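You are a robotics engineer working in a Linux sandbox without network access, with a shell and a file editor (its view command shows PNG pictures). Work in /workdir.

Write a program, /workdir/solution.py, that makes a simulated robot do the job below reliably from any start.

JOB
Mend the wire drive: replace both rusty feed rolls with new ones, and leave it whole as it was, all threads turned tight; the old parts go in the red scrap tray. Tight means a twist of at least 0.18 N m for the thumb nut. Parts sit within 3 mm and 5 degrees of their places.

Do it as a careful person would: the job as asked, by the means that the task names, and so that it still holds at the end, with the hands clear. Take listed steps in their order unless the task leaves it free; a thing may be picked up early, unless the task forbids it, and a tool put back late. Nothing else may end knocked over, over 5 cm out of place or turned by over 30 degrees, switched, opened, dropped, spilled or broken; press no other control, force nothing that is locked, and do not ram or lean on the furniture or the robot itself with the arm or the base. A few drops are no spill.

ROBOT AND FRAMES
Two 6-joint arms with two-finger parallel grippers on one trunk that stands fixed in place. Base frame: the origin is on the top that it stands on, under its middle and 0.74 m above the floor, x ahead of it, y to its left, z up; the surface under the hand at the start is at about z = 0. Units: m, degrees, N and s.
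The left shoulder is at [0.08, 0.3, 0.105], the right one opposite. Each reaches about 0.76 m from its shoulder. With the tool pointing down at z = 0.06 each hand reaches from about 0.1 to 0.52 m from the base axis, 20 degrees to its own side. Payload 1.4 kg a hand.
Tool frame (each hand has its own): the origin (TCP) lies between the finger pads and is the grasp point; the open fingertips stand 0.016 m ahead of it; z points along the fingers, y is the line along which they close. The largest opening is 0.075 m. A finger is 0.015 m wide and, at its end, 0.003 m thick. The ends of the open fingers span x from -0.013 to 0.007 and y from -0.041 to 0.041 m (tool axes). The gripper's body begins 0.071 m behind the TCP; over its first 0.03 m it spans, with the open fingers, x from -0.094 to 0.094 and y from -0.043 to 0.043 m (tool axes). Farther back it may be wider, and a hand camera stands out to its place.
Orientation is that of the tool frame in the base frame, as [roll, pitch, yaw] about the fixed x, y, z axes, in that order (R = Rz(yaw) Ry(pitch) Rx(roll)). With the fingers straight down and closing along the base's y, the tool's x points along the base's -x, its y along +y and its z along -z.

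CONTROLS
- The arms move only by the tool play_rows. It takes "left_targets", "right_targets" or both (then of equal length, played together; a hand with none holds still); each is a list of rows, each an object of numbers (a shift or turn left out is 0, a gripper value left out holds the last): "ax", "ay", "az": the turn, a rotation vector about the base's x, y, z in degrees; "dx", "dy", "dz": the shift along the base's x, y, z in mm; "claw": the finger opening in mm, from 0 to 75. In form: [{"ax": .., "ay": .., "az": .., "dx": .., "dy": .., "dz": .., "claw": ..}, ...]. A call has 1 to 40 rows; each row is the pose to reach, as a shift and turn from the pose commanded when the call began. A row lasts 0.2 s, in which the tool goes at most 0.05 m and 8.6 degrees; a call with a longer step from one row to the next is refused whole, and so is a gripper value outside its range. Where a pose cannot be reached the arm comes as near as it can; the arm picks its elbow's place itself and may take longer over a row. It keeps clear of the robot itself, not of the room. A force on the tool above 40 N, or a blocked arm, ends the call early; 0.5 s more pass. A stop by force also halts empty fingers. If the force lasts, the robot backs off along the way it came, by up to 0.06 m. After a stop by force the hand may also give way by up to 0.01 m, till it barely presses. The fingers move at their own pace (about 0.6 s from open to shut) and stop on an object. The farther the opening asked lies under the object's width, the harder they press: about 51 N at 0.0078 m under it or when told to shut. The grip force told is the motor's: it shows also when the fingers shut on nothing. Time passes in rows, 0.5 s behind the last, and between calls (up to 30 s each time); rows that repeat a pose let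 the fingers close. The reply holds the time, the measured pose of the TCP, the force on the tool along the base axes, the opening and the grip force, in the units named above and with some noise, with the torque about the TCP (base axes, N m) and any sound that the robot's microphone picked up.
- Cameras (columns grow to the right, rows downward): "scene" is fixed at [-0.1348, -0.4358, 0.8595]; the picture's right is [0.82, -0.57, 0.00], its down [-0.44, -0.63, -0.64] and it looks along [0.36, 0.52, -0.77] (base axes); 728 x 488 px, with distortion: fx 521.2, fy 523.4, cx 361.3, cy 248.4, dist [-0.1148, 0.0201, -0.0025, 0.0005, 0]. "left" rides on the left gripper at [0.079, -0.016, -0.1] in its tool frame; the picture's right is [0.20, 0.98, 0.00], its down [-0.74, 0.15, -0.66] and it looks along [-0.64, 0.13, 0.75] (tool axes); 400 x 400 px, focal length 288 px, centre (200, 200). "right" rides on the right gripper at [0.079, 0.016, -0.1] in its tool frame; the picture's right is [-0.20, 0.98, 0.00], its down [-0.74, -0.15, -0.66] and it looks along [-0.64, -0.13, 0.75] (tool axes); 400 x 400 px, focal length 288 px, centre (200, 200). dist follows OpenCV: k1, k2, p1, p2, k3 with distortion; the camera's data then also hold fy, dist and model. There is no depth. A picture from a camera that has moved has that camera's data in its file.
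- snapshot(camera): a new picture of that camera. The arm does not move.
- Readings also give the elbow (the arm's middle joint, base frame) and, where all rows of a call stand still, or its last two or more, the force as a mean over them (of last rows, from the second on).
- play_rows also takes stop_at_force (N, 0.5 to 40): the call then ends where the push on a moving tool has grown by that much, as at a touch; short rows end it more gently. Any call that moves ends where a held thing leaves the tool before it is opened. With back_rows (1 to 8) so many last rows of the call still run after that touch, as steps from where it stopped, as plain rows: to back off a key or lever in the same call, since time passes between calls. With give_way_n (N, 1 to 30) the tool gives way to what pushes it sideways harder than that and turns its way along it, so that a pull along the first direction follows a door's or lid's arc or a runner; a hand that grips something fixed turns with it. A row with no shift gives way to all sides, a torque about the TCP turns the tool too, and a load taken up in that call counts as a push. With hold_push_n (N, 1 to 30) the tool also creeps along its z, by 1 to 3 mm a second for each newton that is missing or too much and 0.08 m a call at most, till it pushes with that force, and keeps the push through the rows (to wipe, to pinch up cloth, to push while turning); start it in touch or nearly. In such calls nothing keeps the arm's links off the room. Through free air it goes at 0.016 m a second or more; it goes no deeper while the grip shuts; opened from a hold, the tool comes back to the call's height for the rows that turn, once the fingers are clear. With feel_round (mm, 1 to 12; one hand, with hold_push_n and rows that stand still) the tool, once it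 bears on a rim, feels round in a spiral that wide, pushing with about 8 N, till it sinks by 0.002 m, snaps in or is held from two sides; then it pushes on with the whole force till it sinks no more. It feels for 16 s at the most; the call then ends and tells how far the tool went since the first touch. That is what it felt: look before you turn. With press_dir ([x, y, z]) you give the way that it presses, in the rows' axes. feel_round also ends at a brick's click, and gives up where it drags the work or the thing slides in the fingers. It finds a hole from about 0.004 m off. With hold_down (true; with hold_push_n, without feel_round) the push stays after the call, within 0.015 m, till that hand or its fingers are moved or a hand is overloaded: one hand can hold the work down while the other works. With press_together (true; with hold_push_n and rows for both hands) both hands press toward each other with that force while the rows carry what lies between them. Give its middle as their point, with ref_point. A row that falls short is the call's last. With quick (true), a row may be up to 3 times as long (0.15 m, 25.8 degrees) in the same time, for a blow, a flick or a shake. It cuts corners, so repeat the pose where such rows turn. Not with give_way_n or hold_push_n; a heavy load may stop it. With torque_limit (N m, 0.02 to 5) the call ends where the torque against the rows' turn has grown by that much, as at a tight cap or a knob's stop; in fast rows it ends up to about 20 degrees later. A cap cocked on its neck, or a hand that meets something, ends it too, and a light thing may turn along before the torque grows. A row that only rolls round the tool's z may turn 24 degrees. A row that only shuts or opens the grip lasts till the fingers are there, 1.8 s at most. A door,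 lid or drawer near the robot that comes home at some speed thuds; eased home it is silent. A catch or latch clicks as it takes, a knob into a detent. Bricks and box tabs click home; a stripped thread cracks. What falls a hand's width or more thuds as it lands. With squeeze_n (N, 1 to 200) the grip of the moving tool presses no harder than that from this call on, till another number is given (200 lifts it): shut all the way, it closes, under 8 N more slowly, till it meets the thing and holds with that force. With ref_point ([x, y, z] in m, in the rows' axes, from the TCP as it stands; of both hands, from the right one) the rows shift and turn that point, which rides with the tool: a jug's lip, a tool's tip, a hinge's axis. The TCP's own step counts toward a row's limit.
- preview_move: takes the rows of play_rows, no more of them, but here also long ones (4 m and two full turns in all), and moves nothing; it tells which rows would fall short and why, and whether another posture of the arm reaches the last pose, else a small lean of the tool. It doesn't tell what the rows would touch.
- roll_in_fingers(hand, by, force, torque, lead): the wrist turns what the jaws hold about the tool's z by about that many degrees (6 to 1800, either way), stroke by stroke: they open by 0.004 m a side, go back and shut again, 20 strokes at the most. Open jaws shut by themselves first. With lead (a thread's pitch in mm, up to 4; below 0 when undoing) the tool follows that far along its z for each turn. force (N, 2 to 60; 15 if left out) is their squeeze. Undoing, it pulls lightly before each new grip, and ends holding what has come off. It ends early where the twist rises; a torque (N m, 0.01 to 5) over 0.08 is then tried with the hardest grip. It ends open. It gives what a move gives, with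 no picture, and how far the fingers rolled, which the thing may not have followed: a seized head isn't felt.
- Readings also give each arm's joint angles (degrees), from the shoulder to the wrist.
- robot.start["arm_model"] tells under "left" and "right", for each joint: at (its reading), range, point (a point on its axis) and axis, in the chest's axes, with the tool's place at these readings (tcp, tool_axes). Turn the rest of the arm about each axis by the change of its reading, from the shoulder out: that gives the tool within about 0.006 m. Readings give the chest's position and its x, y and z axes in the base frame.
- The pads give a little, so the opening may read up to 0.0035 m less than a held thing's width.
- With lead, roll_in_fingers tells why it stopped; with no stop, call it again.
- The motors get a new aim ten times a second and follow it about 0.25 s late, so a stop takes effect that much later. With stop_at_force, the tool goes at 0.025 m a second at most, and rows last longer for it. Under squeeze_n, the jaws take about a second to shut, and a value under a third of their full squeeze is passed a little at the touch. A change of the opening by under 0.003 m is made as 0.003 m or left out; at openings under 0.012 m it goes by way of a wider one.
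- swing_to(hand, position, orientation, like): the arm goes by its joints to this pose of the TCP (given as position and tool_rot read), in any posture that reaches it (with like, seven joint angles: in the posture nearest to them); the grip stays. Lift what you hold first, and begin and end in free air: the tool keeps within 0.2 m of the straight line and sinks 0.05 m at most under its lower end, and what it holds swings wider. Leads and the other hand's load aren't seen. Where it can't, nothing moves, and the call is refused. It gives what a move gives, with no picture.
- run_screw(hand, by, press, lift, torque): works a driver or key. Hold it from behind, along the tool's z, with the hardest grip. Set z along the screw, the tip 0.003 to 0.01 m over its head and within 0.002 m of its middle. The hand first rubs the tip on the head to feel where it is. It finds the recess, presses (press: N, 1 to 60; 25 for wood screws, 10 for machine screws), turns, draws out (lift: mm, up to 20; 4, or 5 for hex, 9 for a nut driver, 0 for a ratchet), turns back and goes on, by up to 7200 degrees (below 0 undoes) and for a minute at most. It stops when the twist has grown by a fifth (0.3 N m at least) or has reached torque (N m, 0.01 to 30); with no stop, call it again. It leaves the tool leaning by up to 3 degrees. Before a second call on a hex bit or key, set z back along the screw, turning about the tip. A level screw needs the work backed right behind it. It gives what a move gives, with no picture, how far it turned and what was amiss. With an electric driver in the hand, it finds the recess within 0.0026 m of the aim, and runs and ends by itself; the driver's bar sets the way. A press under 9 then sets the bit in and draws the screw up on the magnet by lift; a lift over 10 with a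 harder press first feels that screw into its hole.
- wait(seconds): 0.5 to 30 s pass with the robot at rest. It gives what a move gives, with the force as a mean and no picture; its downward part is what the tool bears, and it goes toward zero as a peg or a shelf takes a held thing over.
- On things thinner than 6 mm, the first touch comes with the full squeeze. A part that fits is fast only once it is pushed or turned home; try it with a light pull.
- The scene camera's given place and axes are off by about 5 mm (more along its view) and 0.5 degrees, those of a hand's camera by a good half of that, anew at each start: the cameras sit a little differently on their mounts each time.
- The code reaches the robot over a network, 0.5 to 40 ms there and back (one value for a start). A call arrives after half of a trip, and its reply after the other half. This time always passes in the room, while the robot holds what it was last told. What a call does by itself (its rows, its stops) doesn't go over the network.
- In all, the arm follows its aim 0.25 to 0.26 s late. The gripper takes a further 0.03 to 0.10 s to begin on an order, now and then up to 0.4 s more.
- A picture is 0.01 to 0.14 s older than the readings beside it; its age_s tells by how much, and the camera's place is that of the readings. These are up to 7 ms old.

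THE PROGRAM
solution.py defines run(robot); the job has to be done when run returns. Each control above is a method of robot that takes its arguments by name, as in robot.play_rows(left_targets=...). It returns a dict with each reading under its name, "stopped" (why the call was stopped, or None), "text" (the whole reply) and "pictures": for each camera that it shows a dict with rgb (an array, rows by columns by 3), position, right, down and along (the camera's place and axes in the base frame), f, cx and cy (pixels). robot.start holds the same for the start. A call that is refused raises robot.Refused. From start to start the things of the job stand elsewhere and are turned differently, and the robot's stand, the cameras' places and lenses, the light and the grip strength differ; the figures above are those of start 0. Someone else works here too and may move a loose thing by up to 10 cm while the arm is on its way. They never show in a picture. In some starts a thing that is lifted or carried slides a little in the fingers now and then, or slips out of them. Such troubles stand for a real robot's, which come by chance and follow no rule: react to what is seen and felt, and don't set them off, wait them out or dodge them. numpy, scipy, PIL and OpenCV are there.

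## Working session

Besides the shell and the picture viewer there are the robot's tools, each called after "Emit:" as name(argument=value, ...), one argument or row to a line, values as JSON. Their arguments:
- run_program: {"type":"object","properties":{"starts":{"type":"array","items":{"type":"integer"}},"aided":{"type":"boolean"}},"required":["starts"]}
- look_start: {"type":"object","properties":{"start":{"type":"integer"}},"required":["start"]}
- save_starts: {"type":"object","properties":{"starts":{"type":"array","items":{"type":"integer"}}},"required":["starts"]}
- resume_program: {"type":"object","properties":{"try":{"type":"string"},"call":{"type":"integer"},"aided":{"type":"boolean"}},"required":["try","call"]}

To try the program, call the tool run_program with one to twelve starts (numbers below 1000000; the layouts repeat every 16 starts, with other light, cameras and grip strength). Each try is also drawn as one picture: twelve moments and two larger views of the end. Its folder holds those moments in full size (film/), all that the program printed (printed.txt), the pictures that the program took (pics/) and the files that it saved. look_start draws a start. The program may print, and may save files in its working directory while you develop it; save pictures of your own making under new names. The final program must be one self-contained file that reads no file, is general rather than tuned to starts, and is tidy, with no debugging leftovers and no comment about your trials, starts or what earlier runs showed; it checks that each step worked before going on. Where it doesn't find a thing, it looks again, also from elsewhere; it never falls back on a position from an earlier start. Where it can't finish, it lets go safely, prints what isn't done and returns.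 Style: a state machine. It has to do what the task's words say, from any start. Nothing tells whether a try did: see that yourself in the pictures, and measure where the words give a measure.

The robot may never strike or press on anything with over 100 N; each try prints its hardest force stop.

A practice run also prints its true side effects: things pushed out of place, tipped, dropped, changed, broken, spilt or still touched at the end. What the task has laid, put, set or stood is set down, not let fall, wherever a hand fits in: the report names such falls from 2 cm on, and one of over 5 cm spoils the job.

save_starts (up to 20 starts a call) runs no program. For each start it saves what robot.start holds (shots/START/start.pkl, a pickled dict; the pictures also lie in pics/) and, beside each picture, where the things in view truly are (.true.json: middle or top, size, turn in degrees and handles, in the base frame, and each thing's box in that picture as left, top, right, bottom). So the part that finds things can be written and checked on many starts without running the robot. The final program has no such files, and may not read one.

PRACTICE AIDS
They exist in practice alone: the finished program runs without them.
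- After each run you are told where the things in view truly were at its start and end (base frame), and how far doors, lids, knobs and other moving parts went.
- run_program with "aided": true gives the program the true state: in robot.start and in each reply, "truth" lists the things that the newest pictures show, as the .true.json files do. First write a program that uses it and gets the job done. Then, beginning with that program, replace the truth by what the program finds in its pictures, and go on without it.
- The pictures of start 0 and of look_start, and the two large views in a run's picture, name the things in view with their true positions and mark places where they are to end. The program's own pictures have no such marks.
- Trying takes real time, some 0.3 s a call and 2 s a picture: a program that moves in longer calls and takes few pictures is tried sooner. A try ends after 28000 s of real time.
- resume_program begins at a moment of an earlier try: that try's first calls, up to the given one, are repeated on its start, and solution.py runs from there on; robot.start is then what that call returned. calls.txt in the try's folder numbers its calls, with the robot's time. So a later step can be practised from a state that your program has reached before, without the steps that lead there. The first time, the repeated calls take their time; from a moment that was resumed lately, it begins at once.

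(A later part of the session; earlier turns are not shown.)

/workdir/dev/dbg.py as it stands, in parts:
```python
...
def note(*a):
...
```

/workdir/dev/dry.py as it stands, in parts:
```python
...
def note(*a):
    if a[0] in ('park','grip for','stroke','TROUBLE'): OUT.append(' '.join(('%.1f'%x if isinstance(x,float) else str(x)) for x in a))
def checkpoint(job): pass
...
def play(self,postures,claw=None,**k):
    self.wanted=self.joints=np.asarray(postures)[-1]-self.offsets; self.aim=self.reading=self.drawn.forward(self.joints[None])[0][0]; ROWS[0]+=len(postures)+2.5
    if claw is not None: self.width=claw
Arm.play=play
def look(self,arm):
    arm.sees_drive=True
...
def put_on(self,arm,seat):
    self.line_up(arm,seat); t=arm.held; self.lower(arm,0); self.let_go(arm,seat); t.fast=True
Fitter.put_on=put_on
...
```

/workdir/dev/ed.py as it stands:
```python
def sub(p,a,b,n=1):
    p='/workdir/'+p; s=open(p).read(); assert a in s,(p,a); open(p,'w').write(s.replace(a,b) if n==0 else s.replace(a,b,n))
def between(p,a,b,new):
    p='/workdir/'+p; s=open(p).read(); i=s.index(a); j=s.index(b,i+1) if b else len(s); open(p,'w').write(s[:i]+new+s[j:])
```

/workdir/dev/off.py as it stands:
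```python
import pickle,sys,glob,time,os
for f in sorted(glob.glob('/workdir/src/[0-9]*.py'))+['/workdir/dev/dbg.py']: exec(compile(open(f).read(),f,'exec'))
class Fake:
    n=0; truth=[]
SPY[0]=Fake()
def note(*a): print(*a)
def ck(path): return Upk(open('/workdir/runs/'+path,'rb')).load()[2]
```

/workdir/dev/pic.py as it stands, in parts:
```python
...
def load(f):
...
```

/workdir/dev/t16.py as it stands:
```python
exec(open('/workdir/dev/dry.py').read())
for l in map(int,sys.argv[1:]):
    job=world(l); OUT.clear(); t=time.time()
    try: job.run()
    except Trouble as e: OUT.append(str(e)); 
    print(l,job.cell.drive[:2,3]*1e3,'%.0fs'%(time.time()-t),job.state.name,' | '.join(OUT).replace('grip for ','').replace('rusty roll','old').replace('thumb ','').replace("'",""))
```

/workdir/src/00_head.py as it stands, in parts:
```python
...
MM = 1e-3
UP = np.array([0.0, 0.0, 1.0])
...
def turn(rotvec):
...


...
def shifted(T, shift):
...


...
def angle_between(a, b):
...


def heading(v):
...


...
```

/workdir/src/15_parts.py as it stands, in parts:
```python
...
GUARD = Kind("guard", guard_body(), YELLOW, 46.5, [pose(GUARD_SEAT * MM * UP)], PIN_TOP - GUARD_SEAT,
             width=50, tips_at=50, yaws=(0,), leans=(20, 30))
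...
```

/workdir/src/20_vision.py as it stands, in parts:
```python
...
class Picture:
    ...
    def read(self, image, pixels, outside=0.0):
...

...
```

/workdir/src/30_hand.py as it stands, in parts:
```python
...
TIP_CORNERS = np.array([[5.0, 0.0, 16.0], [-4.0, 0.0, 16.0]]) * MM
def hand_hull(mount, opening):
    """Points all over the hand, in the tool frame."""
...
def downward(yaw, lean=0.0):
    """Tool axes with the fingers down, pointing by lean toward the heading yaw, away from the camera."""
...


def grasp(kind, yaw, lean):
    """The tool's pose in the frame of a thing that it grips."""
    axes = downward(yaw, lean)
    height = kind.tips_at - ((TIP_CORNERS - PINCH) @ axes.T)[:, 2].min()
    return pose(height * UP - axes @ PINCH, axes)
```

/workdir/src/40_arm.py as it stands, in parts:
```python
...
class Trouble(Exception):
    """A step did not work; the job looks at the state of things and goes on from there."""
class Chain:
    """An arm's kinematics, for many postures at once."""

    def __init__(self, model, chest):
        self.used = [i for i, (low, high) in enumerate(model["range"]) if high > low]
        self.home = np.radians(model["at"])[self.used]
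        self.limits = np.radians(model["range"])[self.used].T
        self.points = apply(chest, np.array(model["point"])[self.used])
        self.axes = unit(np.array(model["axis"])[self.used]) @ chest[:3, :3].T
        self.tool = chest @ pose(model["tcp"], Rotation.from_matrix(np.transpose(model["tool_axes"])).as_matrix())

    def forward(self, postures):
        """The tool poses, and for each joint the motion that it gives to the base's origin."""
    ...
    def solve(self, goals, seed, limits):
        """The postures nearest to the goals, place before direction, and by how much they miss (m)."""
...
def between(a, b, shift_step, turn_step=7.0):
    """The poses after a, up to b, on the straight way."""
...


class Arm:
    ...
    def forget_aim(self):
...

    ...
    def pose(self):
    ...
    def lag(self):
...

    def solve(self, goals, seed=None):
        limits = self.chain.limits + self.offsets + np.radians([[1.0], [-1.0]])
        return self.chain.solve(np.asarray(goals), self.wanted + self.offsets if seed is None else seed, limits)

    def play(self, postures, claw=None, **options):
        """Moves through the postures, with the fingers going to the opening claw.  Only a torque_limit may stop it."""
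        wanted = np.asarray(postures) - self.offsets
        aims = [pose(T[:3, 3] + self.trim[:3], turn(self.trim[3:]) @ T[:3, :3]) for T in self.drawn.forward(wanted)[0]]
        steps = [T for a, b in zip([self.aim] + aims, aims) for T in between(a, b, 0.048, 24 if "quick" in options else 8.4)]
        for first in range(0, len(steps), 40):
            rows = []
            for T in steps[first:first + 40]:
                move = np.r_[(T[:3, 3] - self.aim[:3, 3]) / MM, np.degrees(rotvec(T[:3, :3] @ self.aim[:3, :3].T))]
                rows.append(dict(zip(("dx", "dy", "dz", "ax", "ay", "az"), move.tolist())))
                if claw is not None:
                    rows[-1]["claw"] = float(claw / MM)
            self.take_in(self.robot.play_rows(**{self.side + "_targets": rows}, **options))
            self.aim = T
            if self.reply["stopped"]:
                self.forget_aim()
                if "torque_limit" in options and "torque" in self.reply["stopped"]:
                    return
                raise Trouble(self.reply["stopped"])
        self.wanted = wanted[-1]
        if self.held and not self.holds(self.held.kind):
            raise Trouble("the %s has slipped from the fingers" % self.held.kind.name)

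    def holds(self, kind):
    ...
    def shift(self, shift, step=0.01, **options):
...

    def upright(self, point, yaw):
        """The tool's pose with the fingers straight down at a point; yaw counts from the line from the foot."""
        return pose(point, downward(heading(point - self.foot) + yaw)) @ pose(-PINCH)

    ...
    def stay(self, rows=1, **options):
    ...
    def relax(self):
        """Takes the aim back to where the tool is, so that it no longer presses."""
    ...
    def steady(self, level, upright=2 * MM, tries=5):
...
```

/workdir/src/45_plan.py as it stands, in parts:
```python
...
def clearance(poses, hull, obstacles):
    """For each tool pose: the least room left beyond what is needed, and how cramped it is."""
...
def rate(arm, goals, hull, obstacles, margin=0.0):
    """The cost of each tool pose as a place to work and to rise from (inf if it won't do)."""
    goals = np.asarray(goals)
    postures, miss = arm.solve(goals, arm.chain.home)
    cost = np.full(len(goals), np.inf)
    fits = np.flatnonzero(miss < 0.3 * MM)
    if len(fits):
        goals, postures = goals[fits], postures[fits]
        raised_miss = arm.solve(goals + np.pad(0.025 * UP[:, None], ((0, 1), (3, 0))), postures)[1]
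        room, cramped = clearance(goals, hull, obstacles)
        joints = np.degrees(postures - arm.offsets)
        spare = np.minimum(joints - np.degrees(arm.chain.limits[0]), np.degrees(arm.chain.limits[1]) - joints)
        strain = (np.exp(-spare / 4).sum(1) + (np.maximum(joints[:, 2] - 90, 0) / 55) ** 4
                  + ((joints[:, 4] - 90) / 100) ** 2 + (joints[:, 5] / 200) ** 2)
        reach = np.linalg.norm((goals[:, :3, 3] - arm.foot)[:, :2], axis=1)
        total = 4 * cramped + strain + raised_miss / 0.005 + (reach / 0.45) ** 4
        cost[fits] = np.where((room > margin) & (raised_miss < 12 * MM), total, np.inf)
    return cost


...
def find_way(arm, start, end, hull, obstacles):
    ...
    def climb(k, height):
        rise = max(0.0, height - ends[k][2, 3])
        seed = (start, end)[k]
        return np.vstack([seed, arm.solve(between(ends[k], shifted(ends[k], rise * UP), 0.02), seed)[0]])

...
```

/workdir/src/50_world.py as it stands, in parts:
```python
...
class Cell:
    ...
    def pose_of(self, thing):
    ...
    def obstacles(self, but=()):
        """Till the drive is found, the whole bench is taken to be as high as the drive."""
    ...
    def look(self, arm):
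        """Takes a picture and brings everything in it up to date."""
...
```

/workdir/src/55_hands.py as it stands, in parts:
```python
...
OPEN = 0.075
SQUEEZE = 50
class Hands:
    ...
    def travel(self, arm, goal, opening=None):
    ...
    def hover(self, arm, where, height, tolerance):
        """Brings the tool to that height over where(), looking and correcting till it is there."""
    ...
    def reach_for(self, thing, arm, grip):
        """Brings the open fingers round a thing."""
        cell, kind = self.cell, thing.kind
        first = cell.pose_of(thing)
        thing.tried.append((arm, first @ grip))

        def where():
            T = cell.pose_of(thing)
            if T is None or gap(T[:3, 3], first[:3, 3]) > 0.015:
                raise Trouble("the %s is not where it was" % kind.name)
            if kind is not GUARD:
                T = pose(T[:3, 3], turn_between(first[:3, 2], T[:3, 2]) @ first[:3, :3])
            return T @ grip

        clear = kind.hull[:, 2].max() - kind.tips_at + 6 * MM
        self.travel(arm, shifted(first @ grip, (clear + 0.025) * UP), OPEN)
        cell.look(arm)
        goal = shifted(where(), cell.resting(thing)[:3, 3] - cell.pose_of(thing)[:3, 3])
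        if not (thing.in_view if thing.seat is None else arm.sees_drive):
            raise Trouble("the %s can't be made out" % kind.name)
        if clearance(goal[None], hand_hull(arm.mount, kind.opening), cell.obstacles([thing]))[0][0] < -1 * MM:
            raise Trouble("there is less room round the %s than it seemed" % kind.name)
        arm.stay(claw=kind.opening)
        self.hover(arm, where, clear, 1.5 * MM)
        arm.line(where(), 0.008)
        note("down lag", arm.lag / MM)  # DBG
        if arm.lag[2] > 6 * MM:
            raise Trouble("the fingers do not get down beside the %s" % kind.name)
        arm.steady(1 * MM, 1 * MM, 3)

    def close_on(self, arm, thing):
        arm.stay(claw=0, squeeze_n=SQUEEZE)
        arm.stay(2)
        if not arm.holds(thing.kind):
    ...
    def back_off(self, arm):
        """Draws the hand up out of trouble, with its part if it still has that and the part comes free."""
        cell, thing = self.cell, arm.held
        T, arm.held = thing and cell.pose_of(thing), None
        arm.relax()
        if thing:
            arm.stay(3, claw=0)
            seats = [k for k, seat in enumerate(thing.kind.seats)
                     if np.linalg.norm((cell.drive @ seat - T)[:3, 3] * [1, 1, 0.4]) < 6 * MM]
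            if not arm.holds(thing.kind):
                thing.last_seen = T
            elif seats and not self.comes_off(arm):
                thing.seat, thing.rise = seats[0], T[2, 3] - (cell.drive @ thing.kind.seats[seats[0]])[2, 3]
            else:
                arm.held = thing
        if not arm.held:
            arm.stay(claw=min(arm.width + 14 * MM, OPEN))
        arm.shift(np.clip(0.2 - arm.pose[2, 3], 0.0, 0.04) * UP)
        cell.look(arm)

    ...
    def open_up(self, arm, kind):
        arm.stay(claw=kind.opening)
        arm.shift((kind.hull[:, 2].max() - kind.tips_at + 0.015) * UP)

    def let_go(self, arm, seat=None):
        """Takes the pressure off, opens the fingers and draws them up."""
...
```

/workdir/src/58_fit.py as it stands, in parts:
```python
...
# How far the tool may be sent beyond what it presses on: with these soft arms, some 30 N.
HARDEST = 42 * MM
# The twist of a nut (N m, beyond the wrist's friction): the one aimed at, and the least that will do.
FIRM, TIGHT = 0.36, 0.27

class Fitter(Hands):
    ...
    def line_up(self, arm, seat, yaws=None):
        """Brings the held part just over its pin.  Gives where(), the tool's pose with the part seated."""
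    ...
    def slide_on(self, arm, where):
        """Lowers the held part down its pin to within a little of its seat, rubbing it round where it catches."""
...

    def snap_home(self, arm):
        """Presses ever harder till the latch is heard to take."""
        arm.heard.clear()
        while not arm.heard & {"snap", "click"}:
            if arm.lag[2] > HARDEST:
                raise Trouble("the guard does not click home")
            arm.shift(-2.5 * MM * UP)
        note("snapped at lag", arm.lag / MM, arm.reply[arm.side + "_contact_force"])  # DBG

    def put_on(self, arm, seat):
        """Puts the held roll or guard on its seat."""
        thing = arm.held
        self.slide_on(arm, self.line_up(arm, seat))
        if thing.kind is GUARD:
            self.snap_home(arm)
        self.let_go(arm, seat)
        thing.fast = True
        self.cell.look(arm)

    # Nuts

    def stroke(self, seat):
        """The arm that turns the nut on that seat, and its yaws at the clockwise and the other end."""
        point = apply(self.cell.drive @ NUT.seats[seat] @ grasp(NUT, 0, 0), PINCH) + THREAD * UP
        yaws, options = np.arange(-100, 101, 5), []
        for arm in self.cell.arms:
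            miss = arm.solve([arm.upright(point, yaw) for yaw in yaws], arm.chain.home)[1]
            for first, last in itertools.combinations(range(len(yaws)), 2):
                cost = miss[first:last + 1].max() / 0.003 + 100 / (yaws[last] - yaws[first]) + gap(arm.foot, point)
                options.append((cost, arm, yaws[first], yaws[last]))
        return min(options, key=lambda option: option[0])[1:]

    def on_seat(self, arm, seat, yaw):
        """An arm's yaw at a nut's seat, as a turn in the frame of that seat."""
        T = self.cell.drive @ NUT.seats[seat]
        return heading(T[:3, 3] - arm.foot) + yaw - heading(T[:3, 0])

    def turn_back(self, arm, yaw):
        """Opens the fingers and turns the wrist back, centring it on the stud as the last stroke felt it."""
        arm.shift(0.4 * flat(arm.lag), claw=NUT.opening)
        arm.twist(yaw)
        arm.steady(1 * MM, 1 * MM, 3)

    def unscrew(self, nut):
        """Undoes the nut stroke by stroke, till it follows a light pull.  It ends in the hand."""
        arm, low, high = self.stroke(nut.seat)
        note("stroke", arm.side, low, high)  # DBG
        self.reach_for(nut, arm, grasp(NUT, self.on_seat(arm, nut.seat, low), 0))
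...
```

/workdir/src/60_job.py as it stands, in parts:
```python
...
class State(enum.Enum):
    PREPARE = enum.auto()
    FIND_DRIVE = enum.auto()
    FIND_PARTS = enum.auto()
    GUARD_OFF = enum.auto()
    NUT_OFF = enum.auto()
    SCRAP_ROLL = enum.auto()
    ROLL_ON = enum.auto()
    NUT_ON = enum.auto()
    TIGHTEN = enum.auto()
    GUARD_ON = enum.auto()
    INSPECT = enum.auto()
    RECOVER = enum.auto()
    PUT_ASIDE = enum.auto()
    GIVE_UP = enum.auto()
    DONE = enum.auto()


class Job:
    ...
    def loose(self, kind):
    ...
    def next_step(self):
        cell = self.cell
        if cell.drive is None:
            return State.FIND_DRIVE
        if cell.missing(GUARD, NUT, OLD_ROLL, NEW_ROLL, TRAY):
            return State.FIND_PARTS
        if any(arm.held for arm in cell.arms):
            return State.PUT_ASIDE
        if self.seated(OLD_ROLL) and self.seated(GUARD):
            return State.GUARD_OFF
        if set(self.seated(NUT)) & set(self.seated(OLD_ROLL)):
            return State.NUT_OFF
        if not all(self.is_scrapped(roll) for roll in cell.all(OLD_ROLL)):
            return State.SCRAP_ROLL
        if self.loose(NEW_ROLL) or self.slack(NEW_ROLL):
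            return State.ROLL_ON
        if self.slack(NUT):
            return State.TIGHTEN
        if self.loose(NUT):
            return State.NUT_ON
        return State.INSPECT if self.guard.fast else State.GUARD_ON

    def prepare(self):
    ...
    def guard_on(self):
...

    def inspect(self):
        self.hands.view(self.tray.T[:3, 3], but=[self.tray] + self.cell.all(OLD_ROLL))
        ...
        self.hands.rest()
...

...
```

```bash
cd /workdir; cat > dev/t20.py <<'E'
exec(open('/workdir/dev/off.py').read())
rows=pickle.load(open('/workdir/runs/024_start38/rows.pkl','rb'))[336]
job=ck('024_start38/ck_321.pkl'); a=job.cell.arms[1]
print(np.degrees(a.drawn.limits))
T0=a.drawn.forward(np.radians([[8,33.5,80.8,65.1,88.2,86.2]]))[0][0]; print(T0[:3,3]*1e3)
q=np.radians([8,33.5,80.8,65.1,88.2,86.2])
for i,r in enumerate(rows):
    v=np.array(list(r.values())); T=pose(T0[:3,3]+v[:3]*1e-3,turn(np.radians(v[3:6]))@T0[:3,:3])
    q=a.drawn.solve(T[None],q,a.drawn.limits+np.radians([[-20],[20]]))[0][0]
    print(i+1,T[:3,3]*1e3,np.degrees(q))
E
python3 dev/t20.py; grep -h "joints allow" runs/024_start38/calls.txt | head -3; grep -rh "joints allow" runs/02*/printed.txt | head
```

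```text
[[-148.  -88.    2.  -88.    2. -118.]
 [ 173.  118.  175.   88.  178.  118.]]
[ 462.7 -194.    40.2]
1 [ 462.7 -194.    59.3] [ 8.  32.8 77.5 69.1 88.2 86.2]
2 [ 462.8 -194.    78.5] [ 8.  32.5 73.7 73.3 88.2 86.2]
3 [ 462.8 -194.    97.6] [ 8.  32.5 69.3 77.6 88.2 86.2]
4 [ 462.9 -194.   116.8] [ 8.  32.9 64.3 82.2 88.2 86.2]
5 [ 462.9 -194.   136. ] [ 8.  33.7 58.6 87.  88.2 86.2]
6 [ 462.3 -194.1  155.3] [ 7.9 31.1 58.3 87.  87.9 86.3]
7 [ 460.2 -194.3  173.7] [ 7.8 28.5 58.2 87.  87.6 86.5]
8 [ 456.4 -194.7  190.8] [ 7.7 25.9 58.4 87.  87.4 86.9]
9 [ 450.4 -195.5  206.5] [ 7.7 23.1 59.1 87.  87.3 87.2]
10 [ 440.9 -183.2  206.3] [ 9.7 22.7 59.5 87.  87.4 81.6]
11 [ 431.1 -171.8  206. ] [11.7 22.3 59.9 87.  87.4 76. ]
12 [ 421.2 -161.4  205.8] [13.8 22.  60.2 87.  87.4 70.5]
13 [ 411.2 -151.8  205.6] [15.8 21.6 60.6 87.  87.5 64.9]
14 [ 401.3 -143.1  205.4] [17.8 21.2 61.  87.  87.5 59.3]
15 [ 391.6 -135.2  205.2] [19.9 20.8 61.4 87.  87.5 53.7]
16 [ 382.1 -127.9  205. ] [21.9 20.5 61.7 87.  87.6 48.1]
17 [ 372.9 -121.3  204.9] [23.9 20.1 62.1 87.  87.6 42.5]
18 [ 364.  -115.3  204.8] [26.  19.7 62.5 87.  87.6 36.9]
19 [ 355.5 -109.7  204.8] [28.  19.3 62.9 87.  87.7 31.3]
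20 [ 347.3 -104.5  204.8] [30.  19.  63.2 86.9 87.7 25.7]
21 [339.6 -99.6 204.8] [32.1 18.6 63.6 86.9 87.7 20.1]
22 [332.4 -94.9 205. ] [34.1 18.2 64.  86.9 87.8 14.5]
23 [325.5 -90.3 205.1] [36.1 17.9 64.4 86.9 87.8  8.9]
24 [318.9 -85.8 205.4] [38.1 17.5 64.7 86.9 87.8  3.3]
25 [312.8 -81.1 205.7] [40.2 17.1 65.1 86.9 87.9 -2.3]
26 [306.9 -76.4 206.2] [42.2 16.7 65.5 86.9 87.9 -7.9]
27 [301.2 -71.5 206.6] [ 44.2  16.4  65.8  87.   87.9 -13.5]
28 [295.7 -66.3 207.2] [ 46.3  16.   66.2  87.   88.  -19.1]
29 [296.5 -65.3 192.1] [ 46.2  18.2  67.   87.   87.8 -19.1]
30 [296.8 -64.9 176.1] [ 46.1  20.5  67.9  87.   87.7 -19. ]
31 [296.9 -64.9 159.3] [ 46.1  21.6  70.5  85.3  87.5 -19. ]
32 [296.8 -64.9 142.4] [ 46.1  20.9  75.3  81.1  87.5 -19. ]
```

```bash
cd /workdir; cat > dev/p1.py <<'E'
exec(open('/workdir/dev/ed.py').read())
# --- arm
sub('src/40_arm.py','''        self.limits = np.radians(model["range"])[self.used].T
''','''        self.limits = np.radians(model["range"])[self.used].T
        self.limits[0, 2] = max(self.limits[0, 2], self.STRAIGHTEST)
''')
sub('src/40_arm.py','''    """An arm's kinematics, for many postures at once."""

''','''    """An arm's kinematics, for many postures at once.  The elbow is kept from stretching out."""

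    STRAIGHTEST = np.radians(34)

''')
sub('src/40_arm.py','''    def solve(self, goals, seed=None):
        limits = self.chain.limits + self.offsets + np.radians([[1.0], [-1.0]])
''','''    def solve(self, goals, seed=None, spare=1.0):
        limits = self.chain.limits + self.offsets + np.radians([[spare], [-spare]])
''')
sub('src/40_arm.py','''                raise Trouble(self.reply["stopped"])
''','''                raise Trouble(self.reply["stopped"])
            if "out of reach" in self.reply["text"]:
                self.forget_aim()
                raise Trouble("the %s hand fell short on its way" % self.side)
''')
sub('src/40_arm.py','''    def upright(self, point, yaw):''','''    def rise(self, height):
        """Goes up by that height, or as far as the arm reaches."""
        goals = np.array(between(self.goal, shifted(self.goal, height * UP), 0.01))
        postures = self.solve(goals, spare=2.0)[0]
        reached = np.abs(self.chain.forward(postures)[0] - goals)[:, :3, 3].max(1) < 4 * MM
        self.play([self.wanted + self.offsets, *postures[np.logical_and.accumulate(reached)]])

    def upright(self, point, yaw):''')
sub('src/45_plan.py','''0.02), seed)[0]])''','''0.02), seed, 4.0)[0]])''')
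sub('src/45_plan.py','''        seed = (start, end)[k]
        return np.vstack([seed, arm.solve(between(ends[k], shifted(ends[k], rise * UP), 0.02), seed, 4.0)[0]])''','''        seed = (start, end)[k]
        return np.vstack([seed, arm.solve(between(ends[k], shifted(ends[k], rise * UP), 0.02), seed, 4.0)[0]])''')
sub('src/45_plan.py','np.pad(0.025 * UP','np.pad(0.035 * UP')
sub('src/45_plan.py','raised_miss / 0.005 + (reach','raised_miss / 0.007 + (reach')
sub('src/45_plan.py','(raised_miss < 12 * MM)','(raised_miss < 17 * MM)')
# --- hands
sub('src/55_hands.py','''        arm.shift(np.clip(0.2 - arm.pose[2, 3], 0.0, 0.04) * UP)
''','''        arm.rise(np.clip(0.2 - arm.pose[2, 3], 0.0, 0.04))
''')
sub('src/55_hands.py','''        arm.shift((kind.hull[:, 2].max() - kind.tips_at + 0.015) * UP)
''','''        arm.rise(kind.hull[:, 2].max() - kind.tips_at + 0.015)
''')
sub('src/55_hands.py','''        self.travel(arm, shifted(first @ grip, (clear + 0.025) * UP), OPEN)
''','''        stops = np.array([shifted(first @ grip, (clear + more) * UP) for more in np.arange(0.025, 0.15, 0.01)])
        room = clearance(stops, hand_hull(arm.mount, OPEN), cell.obstacles([thing]))[0]
        self.travel(arm, stops[np.minimum(room, 6 * MM).argmax()], OPEN)
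''')
sub('src/55_hands.py','''        if arm.lag[2] > 6 * MM:
            raise Trouble("the fingers do not get down beside the %s" % kind.name)
        arm.steady(1 * MM, 1 * MM, 3)
''','''        arm.steady(1 * MM, 1 * MM, 3)
        note("down lag then", arm.lag / MM)  # DBG
        if arm.lag[2] > 4 * MM:
            raise Trouble("the fingers do not get down beside the %s" % kind.name)
''')
# --- fit
between('src/58_fit.py','    def snap_home(self, arm):','    # Nuts','''    def put_on(self, arm, seat):
        """Puts the held roll or guard on its seat."""
        thing = arm.held
        where = self.line_up(arm, seat)
        arm.heard.clear()
        self.slide_on(arm, where)
        self.let_go(arm, seat)
        thing.fast = thing.kind is not GUARD or bool(arm.heard & CLICKS)
        self.cell.look(arm)

    def press_home(self, guard, off_centre):
        """Presses on the guard's handle with the shut fingertips, ever harder.  True once the latch is heard."""
        cell = self.cell
        spot = np.array([0, off_centre, GUARD.hull[:, 2].max()])
        options = [(arm, touch(spot, yaw, lean))
                   for arm in cell.arms for yaw in range(-60, 61, 20) for lean in (0, 10, 20, 30)]
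        costs = [cell.rate(arm, [cell.pose_of(guard) @ T], 0.0, [guard])[0] + angle_between(T[:3, 2], -UP) / 30
                 + 0.5 * (arm is not self.working) for arm, T in options]
        arm, T = options[int(np.argmin(costs))]
        note("press with", arm.side, min(costs), angle_between(T[:3, 2], -UP), heading(-T[:3, 0]))  # DBG

        def where():
            return cell.pose_of(guard) @ T

        self.travel(arm, shifted(where(), 0.025 * UP), OPEN)
        cell.look(arm)
        arm.stay(claw=0, squeeze_n=SQUEEZE)
        self.hover(arm, where, 8 * MM, 1.5 * MM)
        arm.heard.clear()
        while not arm.heard & CLICKS and arm.lag[2] < HARDEST and arm.pose[2, 3] > where()[2, 3] - 0.01:
            arm.shift(-3 * MM * UP)
            note("press", (arm.pose[:3, 3] - where()[:3, 3]) / MM, "lag", arm.lag / MM, arm.reply[arm.side + "_contact_force"], arm.torque)  # DBG
        note("snapped", arm.heard, arm.lag / MM)  # DBG
        arm.relax()
        arm.rise(0.025)
        return bool(arm.heard & CLICKS)

''')
sub('src/58_fit.py','''HARDEST = 42 * MM
''','''HARDEST = 42 * MM
CLICKS = {"snap", "click"}
''')
sub('src/30_hand.py','''def grasp(kind, yaw, lean):''','''def touch(point, yaw, lean):
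    """The tool's pose with the lowest corner of its fingertips on a point."""
    axes = downward(yaw, lean)
    corners = TIP_CORNERS @ axes.T
    return pose(point - (corners[corners[:, 2].argmin()] if lean else corners.mean(0)), axes)


def grasp(kind, yaw, lean):''')
# --- job
sub('src/60_job.py','''    GUARD_ON = enum.auto()
''','''    GUARD_ON = enum.auto()
    PRESS_GUARD = enum.auto()
''')
sub('src/60_job.py','''        return State.INSPECT if self.guard.fast else State.GUARD_ON
''','''        if self.loose(GUARD):
            return State.GUARD_ON
        return State.INSPECT if self.guard.fast else State.PRESS_GUARD
''')
sub('src/60_job.py','''    def inspect(self):''','''    def press_guard(self):
        self.guard.fast = any(self.hands.press_home(self.guard, off) for off in (0.0, 0.016, -0.016))
        if not self.guard.fast:
            self.guard_on()
            raise Trouble("the guard did not click home and was put on anew")
        return self.next_step()

    def inspect(self):''')
E
python3 dev/p1.py && dev/mk.sh && grep -n "STATE GUARD_ON" runs/024_start3[2-5]/notes.txt runs/024_start46/notes.txt | head -20
```

```text
runs/024_start32/notes.txt:321:#604 STATE GUARD_ON t=883 cpu=65
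runs/024_start32/notes.txt:377:#695 STATE GUARD_ON t=981 cpu=74
runs/024_start32/notes.txt:431:#761 STATE GUARD_ON t=1063 cpu=84
runs/024_start32/notes.txt:481:#844 STATE GUARD_ON t=1144 cpu=93
runs/024_start32/notes.txt:536:#926 STATE GUARD_ON t=1225 cpu=101
runs/024_start32/notes.txt:587:#1006 STATE GUARD_ON t=1306 cpu=109
runs/024_start32/notes.txt:633:#1074 STATE GUARD_ON t=1374 cpu=115
runs/024_start32/notes.txt:678:#1140 STATE GUARD_ON t=1440 cpu=121
runs/024_start33/notes.txt:352:#740 STATE GUARD_ON t=997 cpu=65
runs/024_start33/notes.txt:406:#815 STATE GUARD_ON t=1074 cpu=73
runs/024_start33/notes.txt:459:#899 STATE GUARD_ON t=1152 cpu=81
runs/024_start33/notes.txt:507:#976 STATE GUARD_ON t=1227 cpu=88
runs/024_start33/notes.txt:556:#1046 STATE GUARD_ON t=1295 cpu=94
runs/024_start33/notes.txt:614:#1136 STATE GUARD_ON t=1377 cpu=103
runs/024_start33/notes.txt:661:#1208 STATE GUARD_ON t=1446 cpu=110
runs/024_start33/notes.txt:709:#1284 STATE GUARD_ON t=1518 cpu=116
runs/024_start34/notes.txt:347:#622 STATE GUARD_ON t=992 cpu=78
runs/024_start34/notes.txt:396:#696 STATE GUARD_ON t=1069 cpu=85
runs/024_start34/notes.txt:450:#784 STATE GUARD_ON t=1151 cpu=92
runs/024_start34/notes.txt:503:#866 STATE GUARD_ON t=1230 cpu=100
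```

```bash
cd /workdir; python3 - <<'E'
exec(open('/workdir/dev/ed.py').read())
sub('dev/dry.py',"self.let_go(arm,seat); t.fast=True","self.let_go(arm,seat); t.fast=t.kind is not GUARD")
sub('dev/dry.py',"    if claw is not None: self.width=claw\n","    if claw is not None: self.width=claw\n    self.reply={self.side+'_contact_force':0}; self.heard.add('snap')\n")
sub('dev/dry.py',"('park','grip for','stroke','TROUBLE')","('park','grip for','stroke','TROUBLE','press with')")
E
(python3 dev/t16.py 0 1 2 3 4 5 6 7 > /tmp/a.txt 2>&1 &  python3 dev/t16.py 8 9 10 11 12 13 14 15 > /tmp/b.txt 2>&1; wait); cat /tmp/a.txt /tmp/b.txt | grep -v "^done" | sed 's/park \([a-z ]*\)\[[^]]*\] [-0-9.]* /P /g' | cut -c1-620
```

```text
0 [238.   0.] 17s DONE guard 1.6 (right, 20, 0) | P 1.8 | stroke left -100 100 | P 3.2 | stroke right -100 100 | P 4.1 | old 3.7 (left, 10, 280) | old 3.9 (left, 10, 290) | new roll 5.2 (right, 10, 0) | new roll 5.4 (left, 40, 10) | nut 1.7 (left, 0, 0) | nut 1.9 (right, 0, 0) | guard 1.2 (right, 20, 0) | press with right 0.8 10.0 60.0
1 [288. -50.] 16s DONE guard 1.5 (right, 20, 0) | P 2.8 | stroke right -100 100 | P 3.7 | stroke right -100 100 | P 4.1 | old 4.1 (left, 10, 280) | old 4.8 (left, 20, 290) | new roll 4.6 (right, 30, 350) | new roll 3.5 (right, 10, 320) | nut 1.7 (right, 0, 350) | nut 2.0 (right, 0, 0) | guard 1.3 (right, 20, 0) | press with right 0.7 10.0 40.0
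2 [188.  50.] 17s DONE guard 1.7 (left, 20, 0) | P 2.4 | stroke left -100 100 | P 4.4 | stroke left -100 100 | P 4.9 | old 3.7 (left, 0, 270) | old 3.8 (left, 10, 290) | new roll 5.4 (right, -25, 290) | new roll 5.3 (right, -15, 140) | nut 2.0 (left, 0, 0) | nut 2.1 (left, 0, 0) | guard 1.3 (left, 20, 0) | press with left 0.5 10.0 -60.0
3 [288.   0.] 16s DONE guard 1.8 (right, 20, 0) | P 1.9 | stroke left -100 100 | P 3.1 | stroke right -100 100 | P 3.8 | old 3.8 (left, 10, 280) | old 4.1 (left, 10, 290) | new roll 4.6 (right, 20, 0) | new roll 4.8 (right, 0, 290) | nut 1.7 (left, 0, 0) | nut 1.7 (right, 0, 350) | guard 1.3 (right, 20, 0) | press with right 1.2 20.0 60.0
4 [238.  50.] 17s DONE guard 1.3 (left, 20, 0) | P 2.2 | stroke left -100 100 | P 4.6 | stroke left -100 100 | P 4.7 | old 3.6 (left, 10, 280) | old 3.7 (left, 10, 290) | new roll 4.2 (left, 0, 280) | new roll 6.2 (right, -15, 170) | nut 1.9 (left, 0, 10) | nut 2.1 (left, 0, 30) | guard 1.1 (left, 20, 0) | press with left 0.6 10.0 -60.0
5 [ 288. -100.] 15s DONE guard 1.2 (right, 20, 0) | P 1.9 | stroke right -100 100 | P 3.7 | stroke right -100 100 | P 3.9 | old 4.7 (left, 20, 280) | old 5.6 (left, 30, 290) | new roll 3.7 (right, 0, 340) | new roll 5.9 (right, 40, 0) | nut 1.7 (right, 0, 20) | nut 1.7 (right, 0, 350) | guard 1.0 (right, 20, 0) | press with right 0.6 10.0 40.0
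6 [ 288. -100.] 17s DONE guard 1.2 (right, 20, 0) | P 2.5 | stroke right -100 100 | P 3.8 | stroke right -100 100 | P 4.4 | old 4.7 (left, 20, 280) | old 5.6 (left, 30, 290) | new roll 4.9 (right, -15, 150) | new roll 8.1 (right, 0, 290) | nut 1.7 (right, 0, 10) | nut 2.0 (right, 0, 0) | guard 1.0 (right, 20, 0) | press with right 0.6 10.0 40.0
7 [288. 100.] 16s DONE guard 1.2 (left, 20, 0) | P 2.5 | stroke left -100 100 | P 3.7 | stroke left -100 100 | P 4.2 | old 3.6 (left, 10, 280) | old 3.8 (left, 10, 290) | new roll 3.8 (left, 0, 270) | new roll 4.0 (left, 10, 260) | nut 1.8 (left, 0, 340) | nut 1.7 (left, 0, 10) | guard 1.2 (left, 20, 0) | press with left 0.6 10.0 -40.0
8 [188.   0.] 17s DONE guard 2.0 (right, 20, 0) | P 1.9 | stroke left -100 100 | P 3.2 | stroke right -100 100 | P 3.6 | old 3.8 (left, 0, 270) | old 4.1 (left, 10, 290) | new roll 4.6 (right, 30, 120) | new roll 4.1 (left, 10, 250) | nut 1.7 (left, 0, 0) | nut 1.7 (right, 0, 0) | guard 1.4 (right, 20, 0) | press with right 0.7 10.0 60.0
9 [288. -50.] 16s DONE guard 1.5 (right, 20, 0) | P 1.5 | stroke right -100 100 | P 3.5 | stroke right -100 100 | P 3.7 | old 4.1 (left, 10, 280) | old 4.8 (left, 20, 290) | new roll 3.7 (right, 10, 10) | new roll 4.0 (right, 10, 300) | nut 1.7 (right, 0, 10) | nut 1.7 (right, 0, 350) | guard 1.1 (right, 20, 0) | press with right 0.7 10.0 40.0
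10 [ 288. -100.] 15s DONE guard 1.2 (right, 20, 0) | P 2.5 | stroke right -100 100 | P 3.7 | stroke right -100 100 | P 4.1 | old 4.7 (left, 20, 280) | old 5.6 (left, 30, 290) | new roll 4.4 (right, 10, 150) | new roll 4.2 (right, 20, 0) | nut 1.7 (right, 0, 350) | nut 1.9 (right, 0, 0) | guard 1.0 (right, 20, 0) | press with right 0.6 10.0 40.0
11 [188. 100.] 16s DONE guard 1.2 (left, 20, 0) | P 3.2 | stroke left -100 100 | P 4.9 | stroke left -100 100 | P 5.2 | old 3.6 (left, 0, 280) | old 3.6 (left, 10, 290) | new roll 3.8 (left, 10, 270) | new roll 10.0 (right, -15, 310) | nut 1.8 (left, 0, 0) | nut 1.7 (left, 0, 350) | guard 1.0 (left, 20, 0) | press with left 0.5 10.0 -40.0
12 [ 288. -100.] 15s DONE guard 1.2 (right, 20, 0) | P 2.5 | stroke right -100 100 | P 3.7 | stroke right -100 100 | P 4.1 | old 4.7 (left, 20, 280) | old 5.6 (left, 30, 290) | new roll 4.1 (right, 0, 330) | new roll 4.5 (right, -15, 300) | nut 1.7 (right, 0, 350) | nut 1.9 (right, 0, 0) | guard 1.0 (right, 20, 0) | press with right 0.6 10.0 40.0
13 [ 288. -100.] 15s DONE guard 1.2 (right, 20, 0) | P 1.9 | stroke right -100 100 | P 3.7 | stroke right -100 100 | P 4.1 | old 4.7 (left, 20, 280) | old 5.6 (left, 30, 290) | new roll 3.5 (right, 10, 340) | new roll 3.5 (right, 10, 350) | nut 1.7 (right, 0, 350) | nut 1.9 (right, 0, 0) | guard 1.0 (right, 20, 0) | press with right 0.6 10.0 40.0
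14 [288.   0.] 18s DONE guard 1.8 (right, 20, 0) | P 1.9 | stroke left -100 100 | P 3.1 | stroke right -100 100 | P 4.0 | old 3.8 (left, 10, 280) | old 4.1 (left, 10, 290) | new roll 4.2 (right, 10, 150) | new roll 4.8 (right, -15, 310) | nut 1.7 (left, 0, 0) | nut 1.8 (right, 0, 30) | guard 1.3 (right, 20, 0) | press with right 1.2 20.0 60.0
15 [288.   0.] 17s DONE guard 1.8 (right, 20, 0) | P 1.9 | stroke left -100 100 | P 3.1 | stroke right -100 100 | P 3.8 | old 3.8 (left, 10, 280) | old 4.1 (left, 10, 290) | new roll 4.3 (right, 20, 0) | new roll 4.4 (right, 0, 40) | nut 1.7 (left, 0, 0) | nut 1.7 (right, 0, 350) | guard 1.3 (right, 20, 0) | press with right 1.2 20.0 60.0
```

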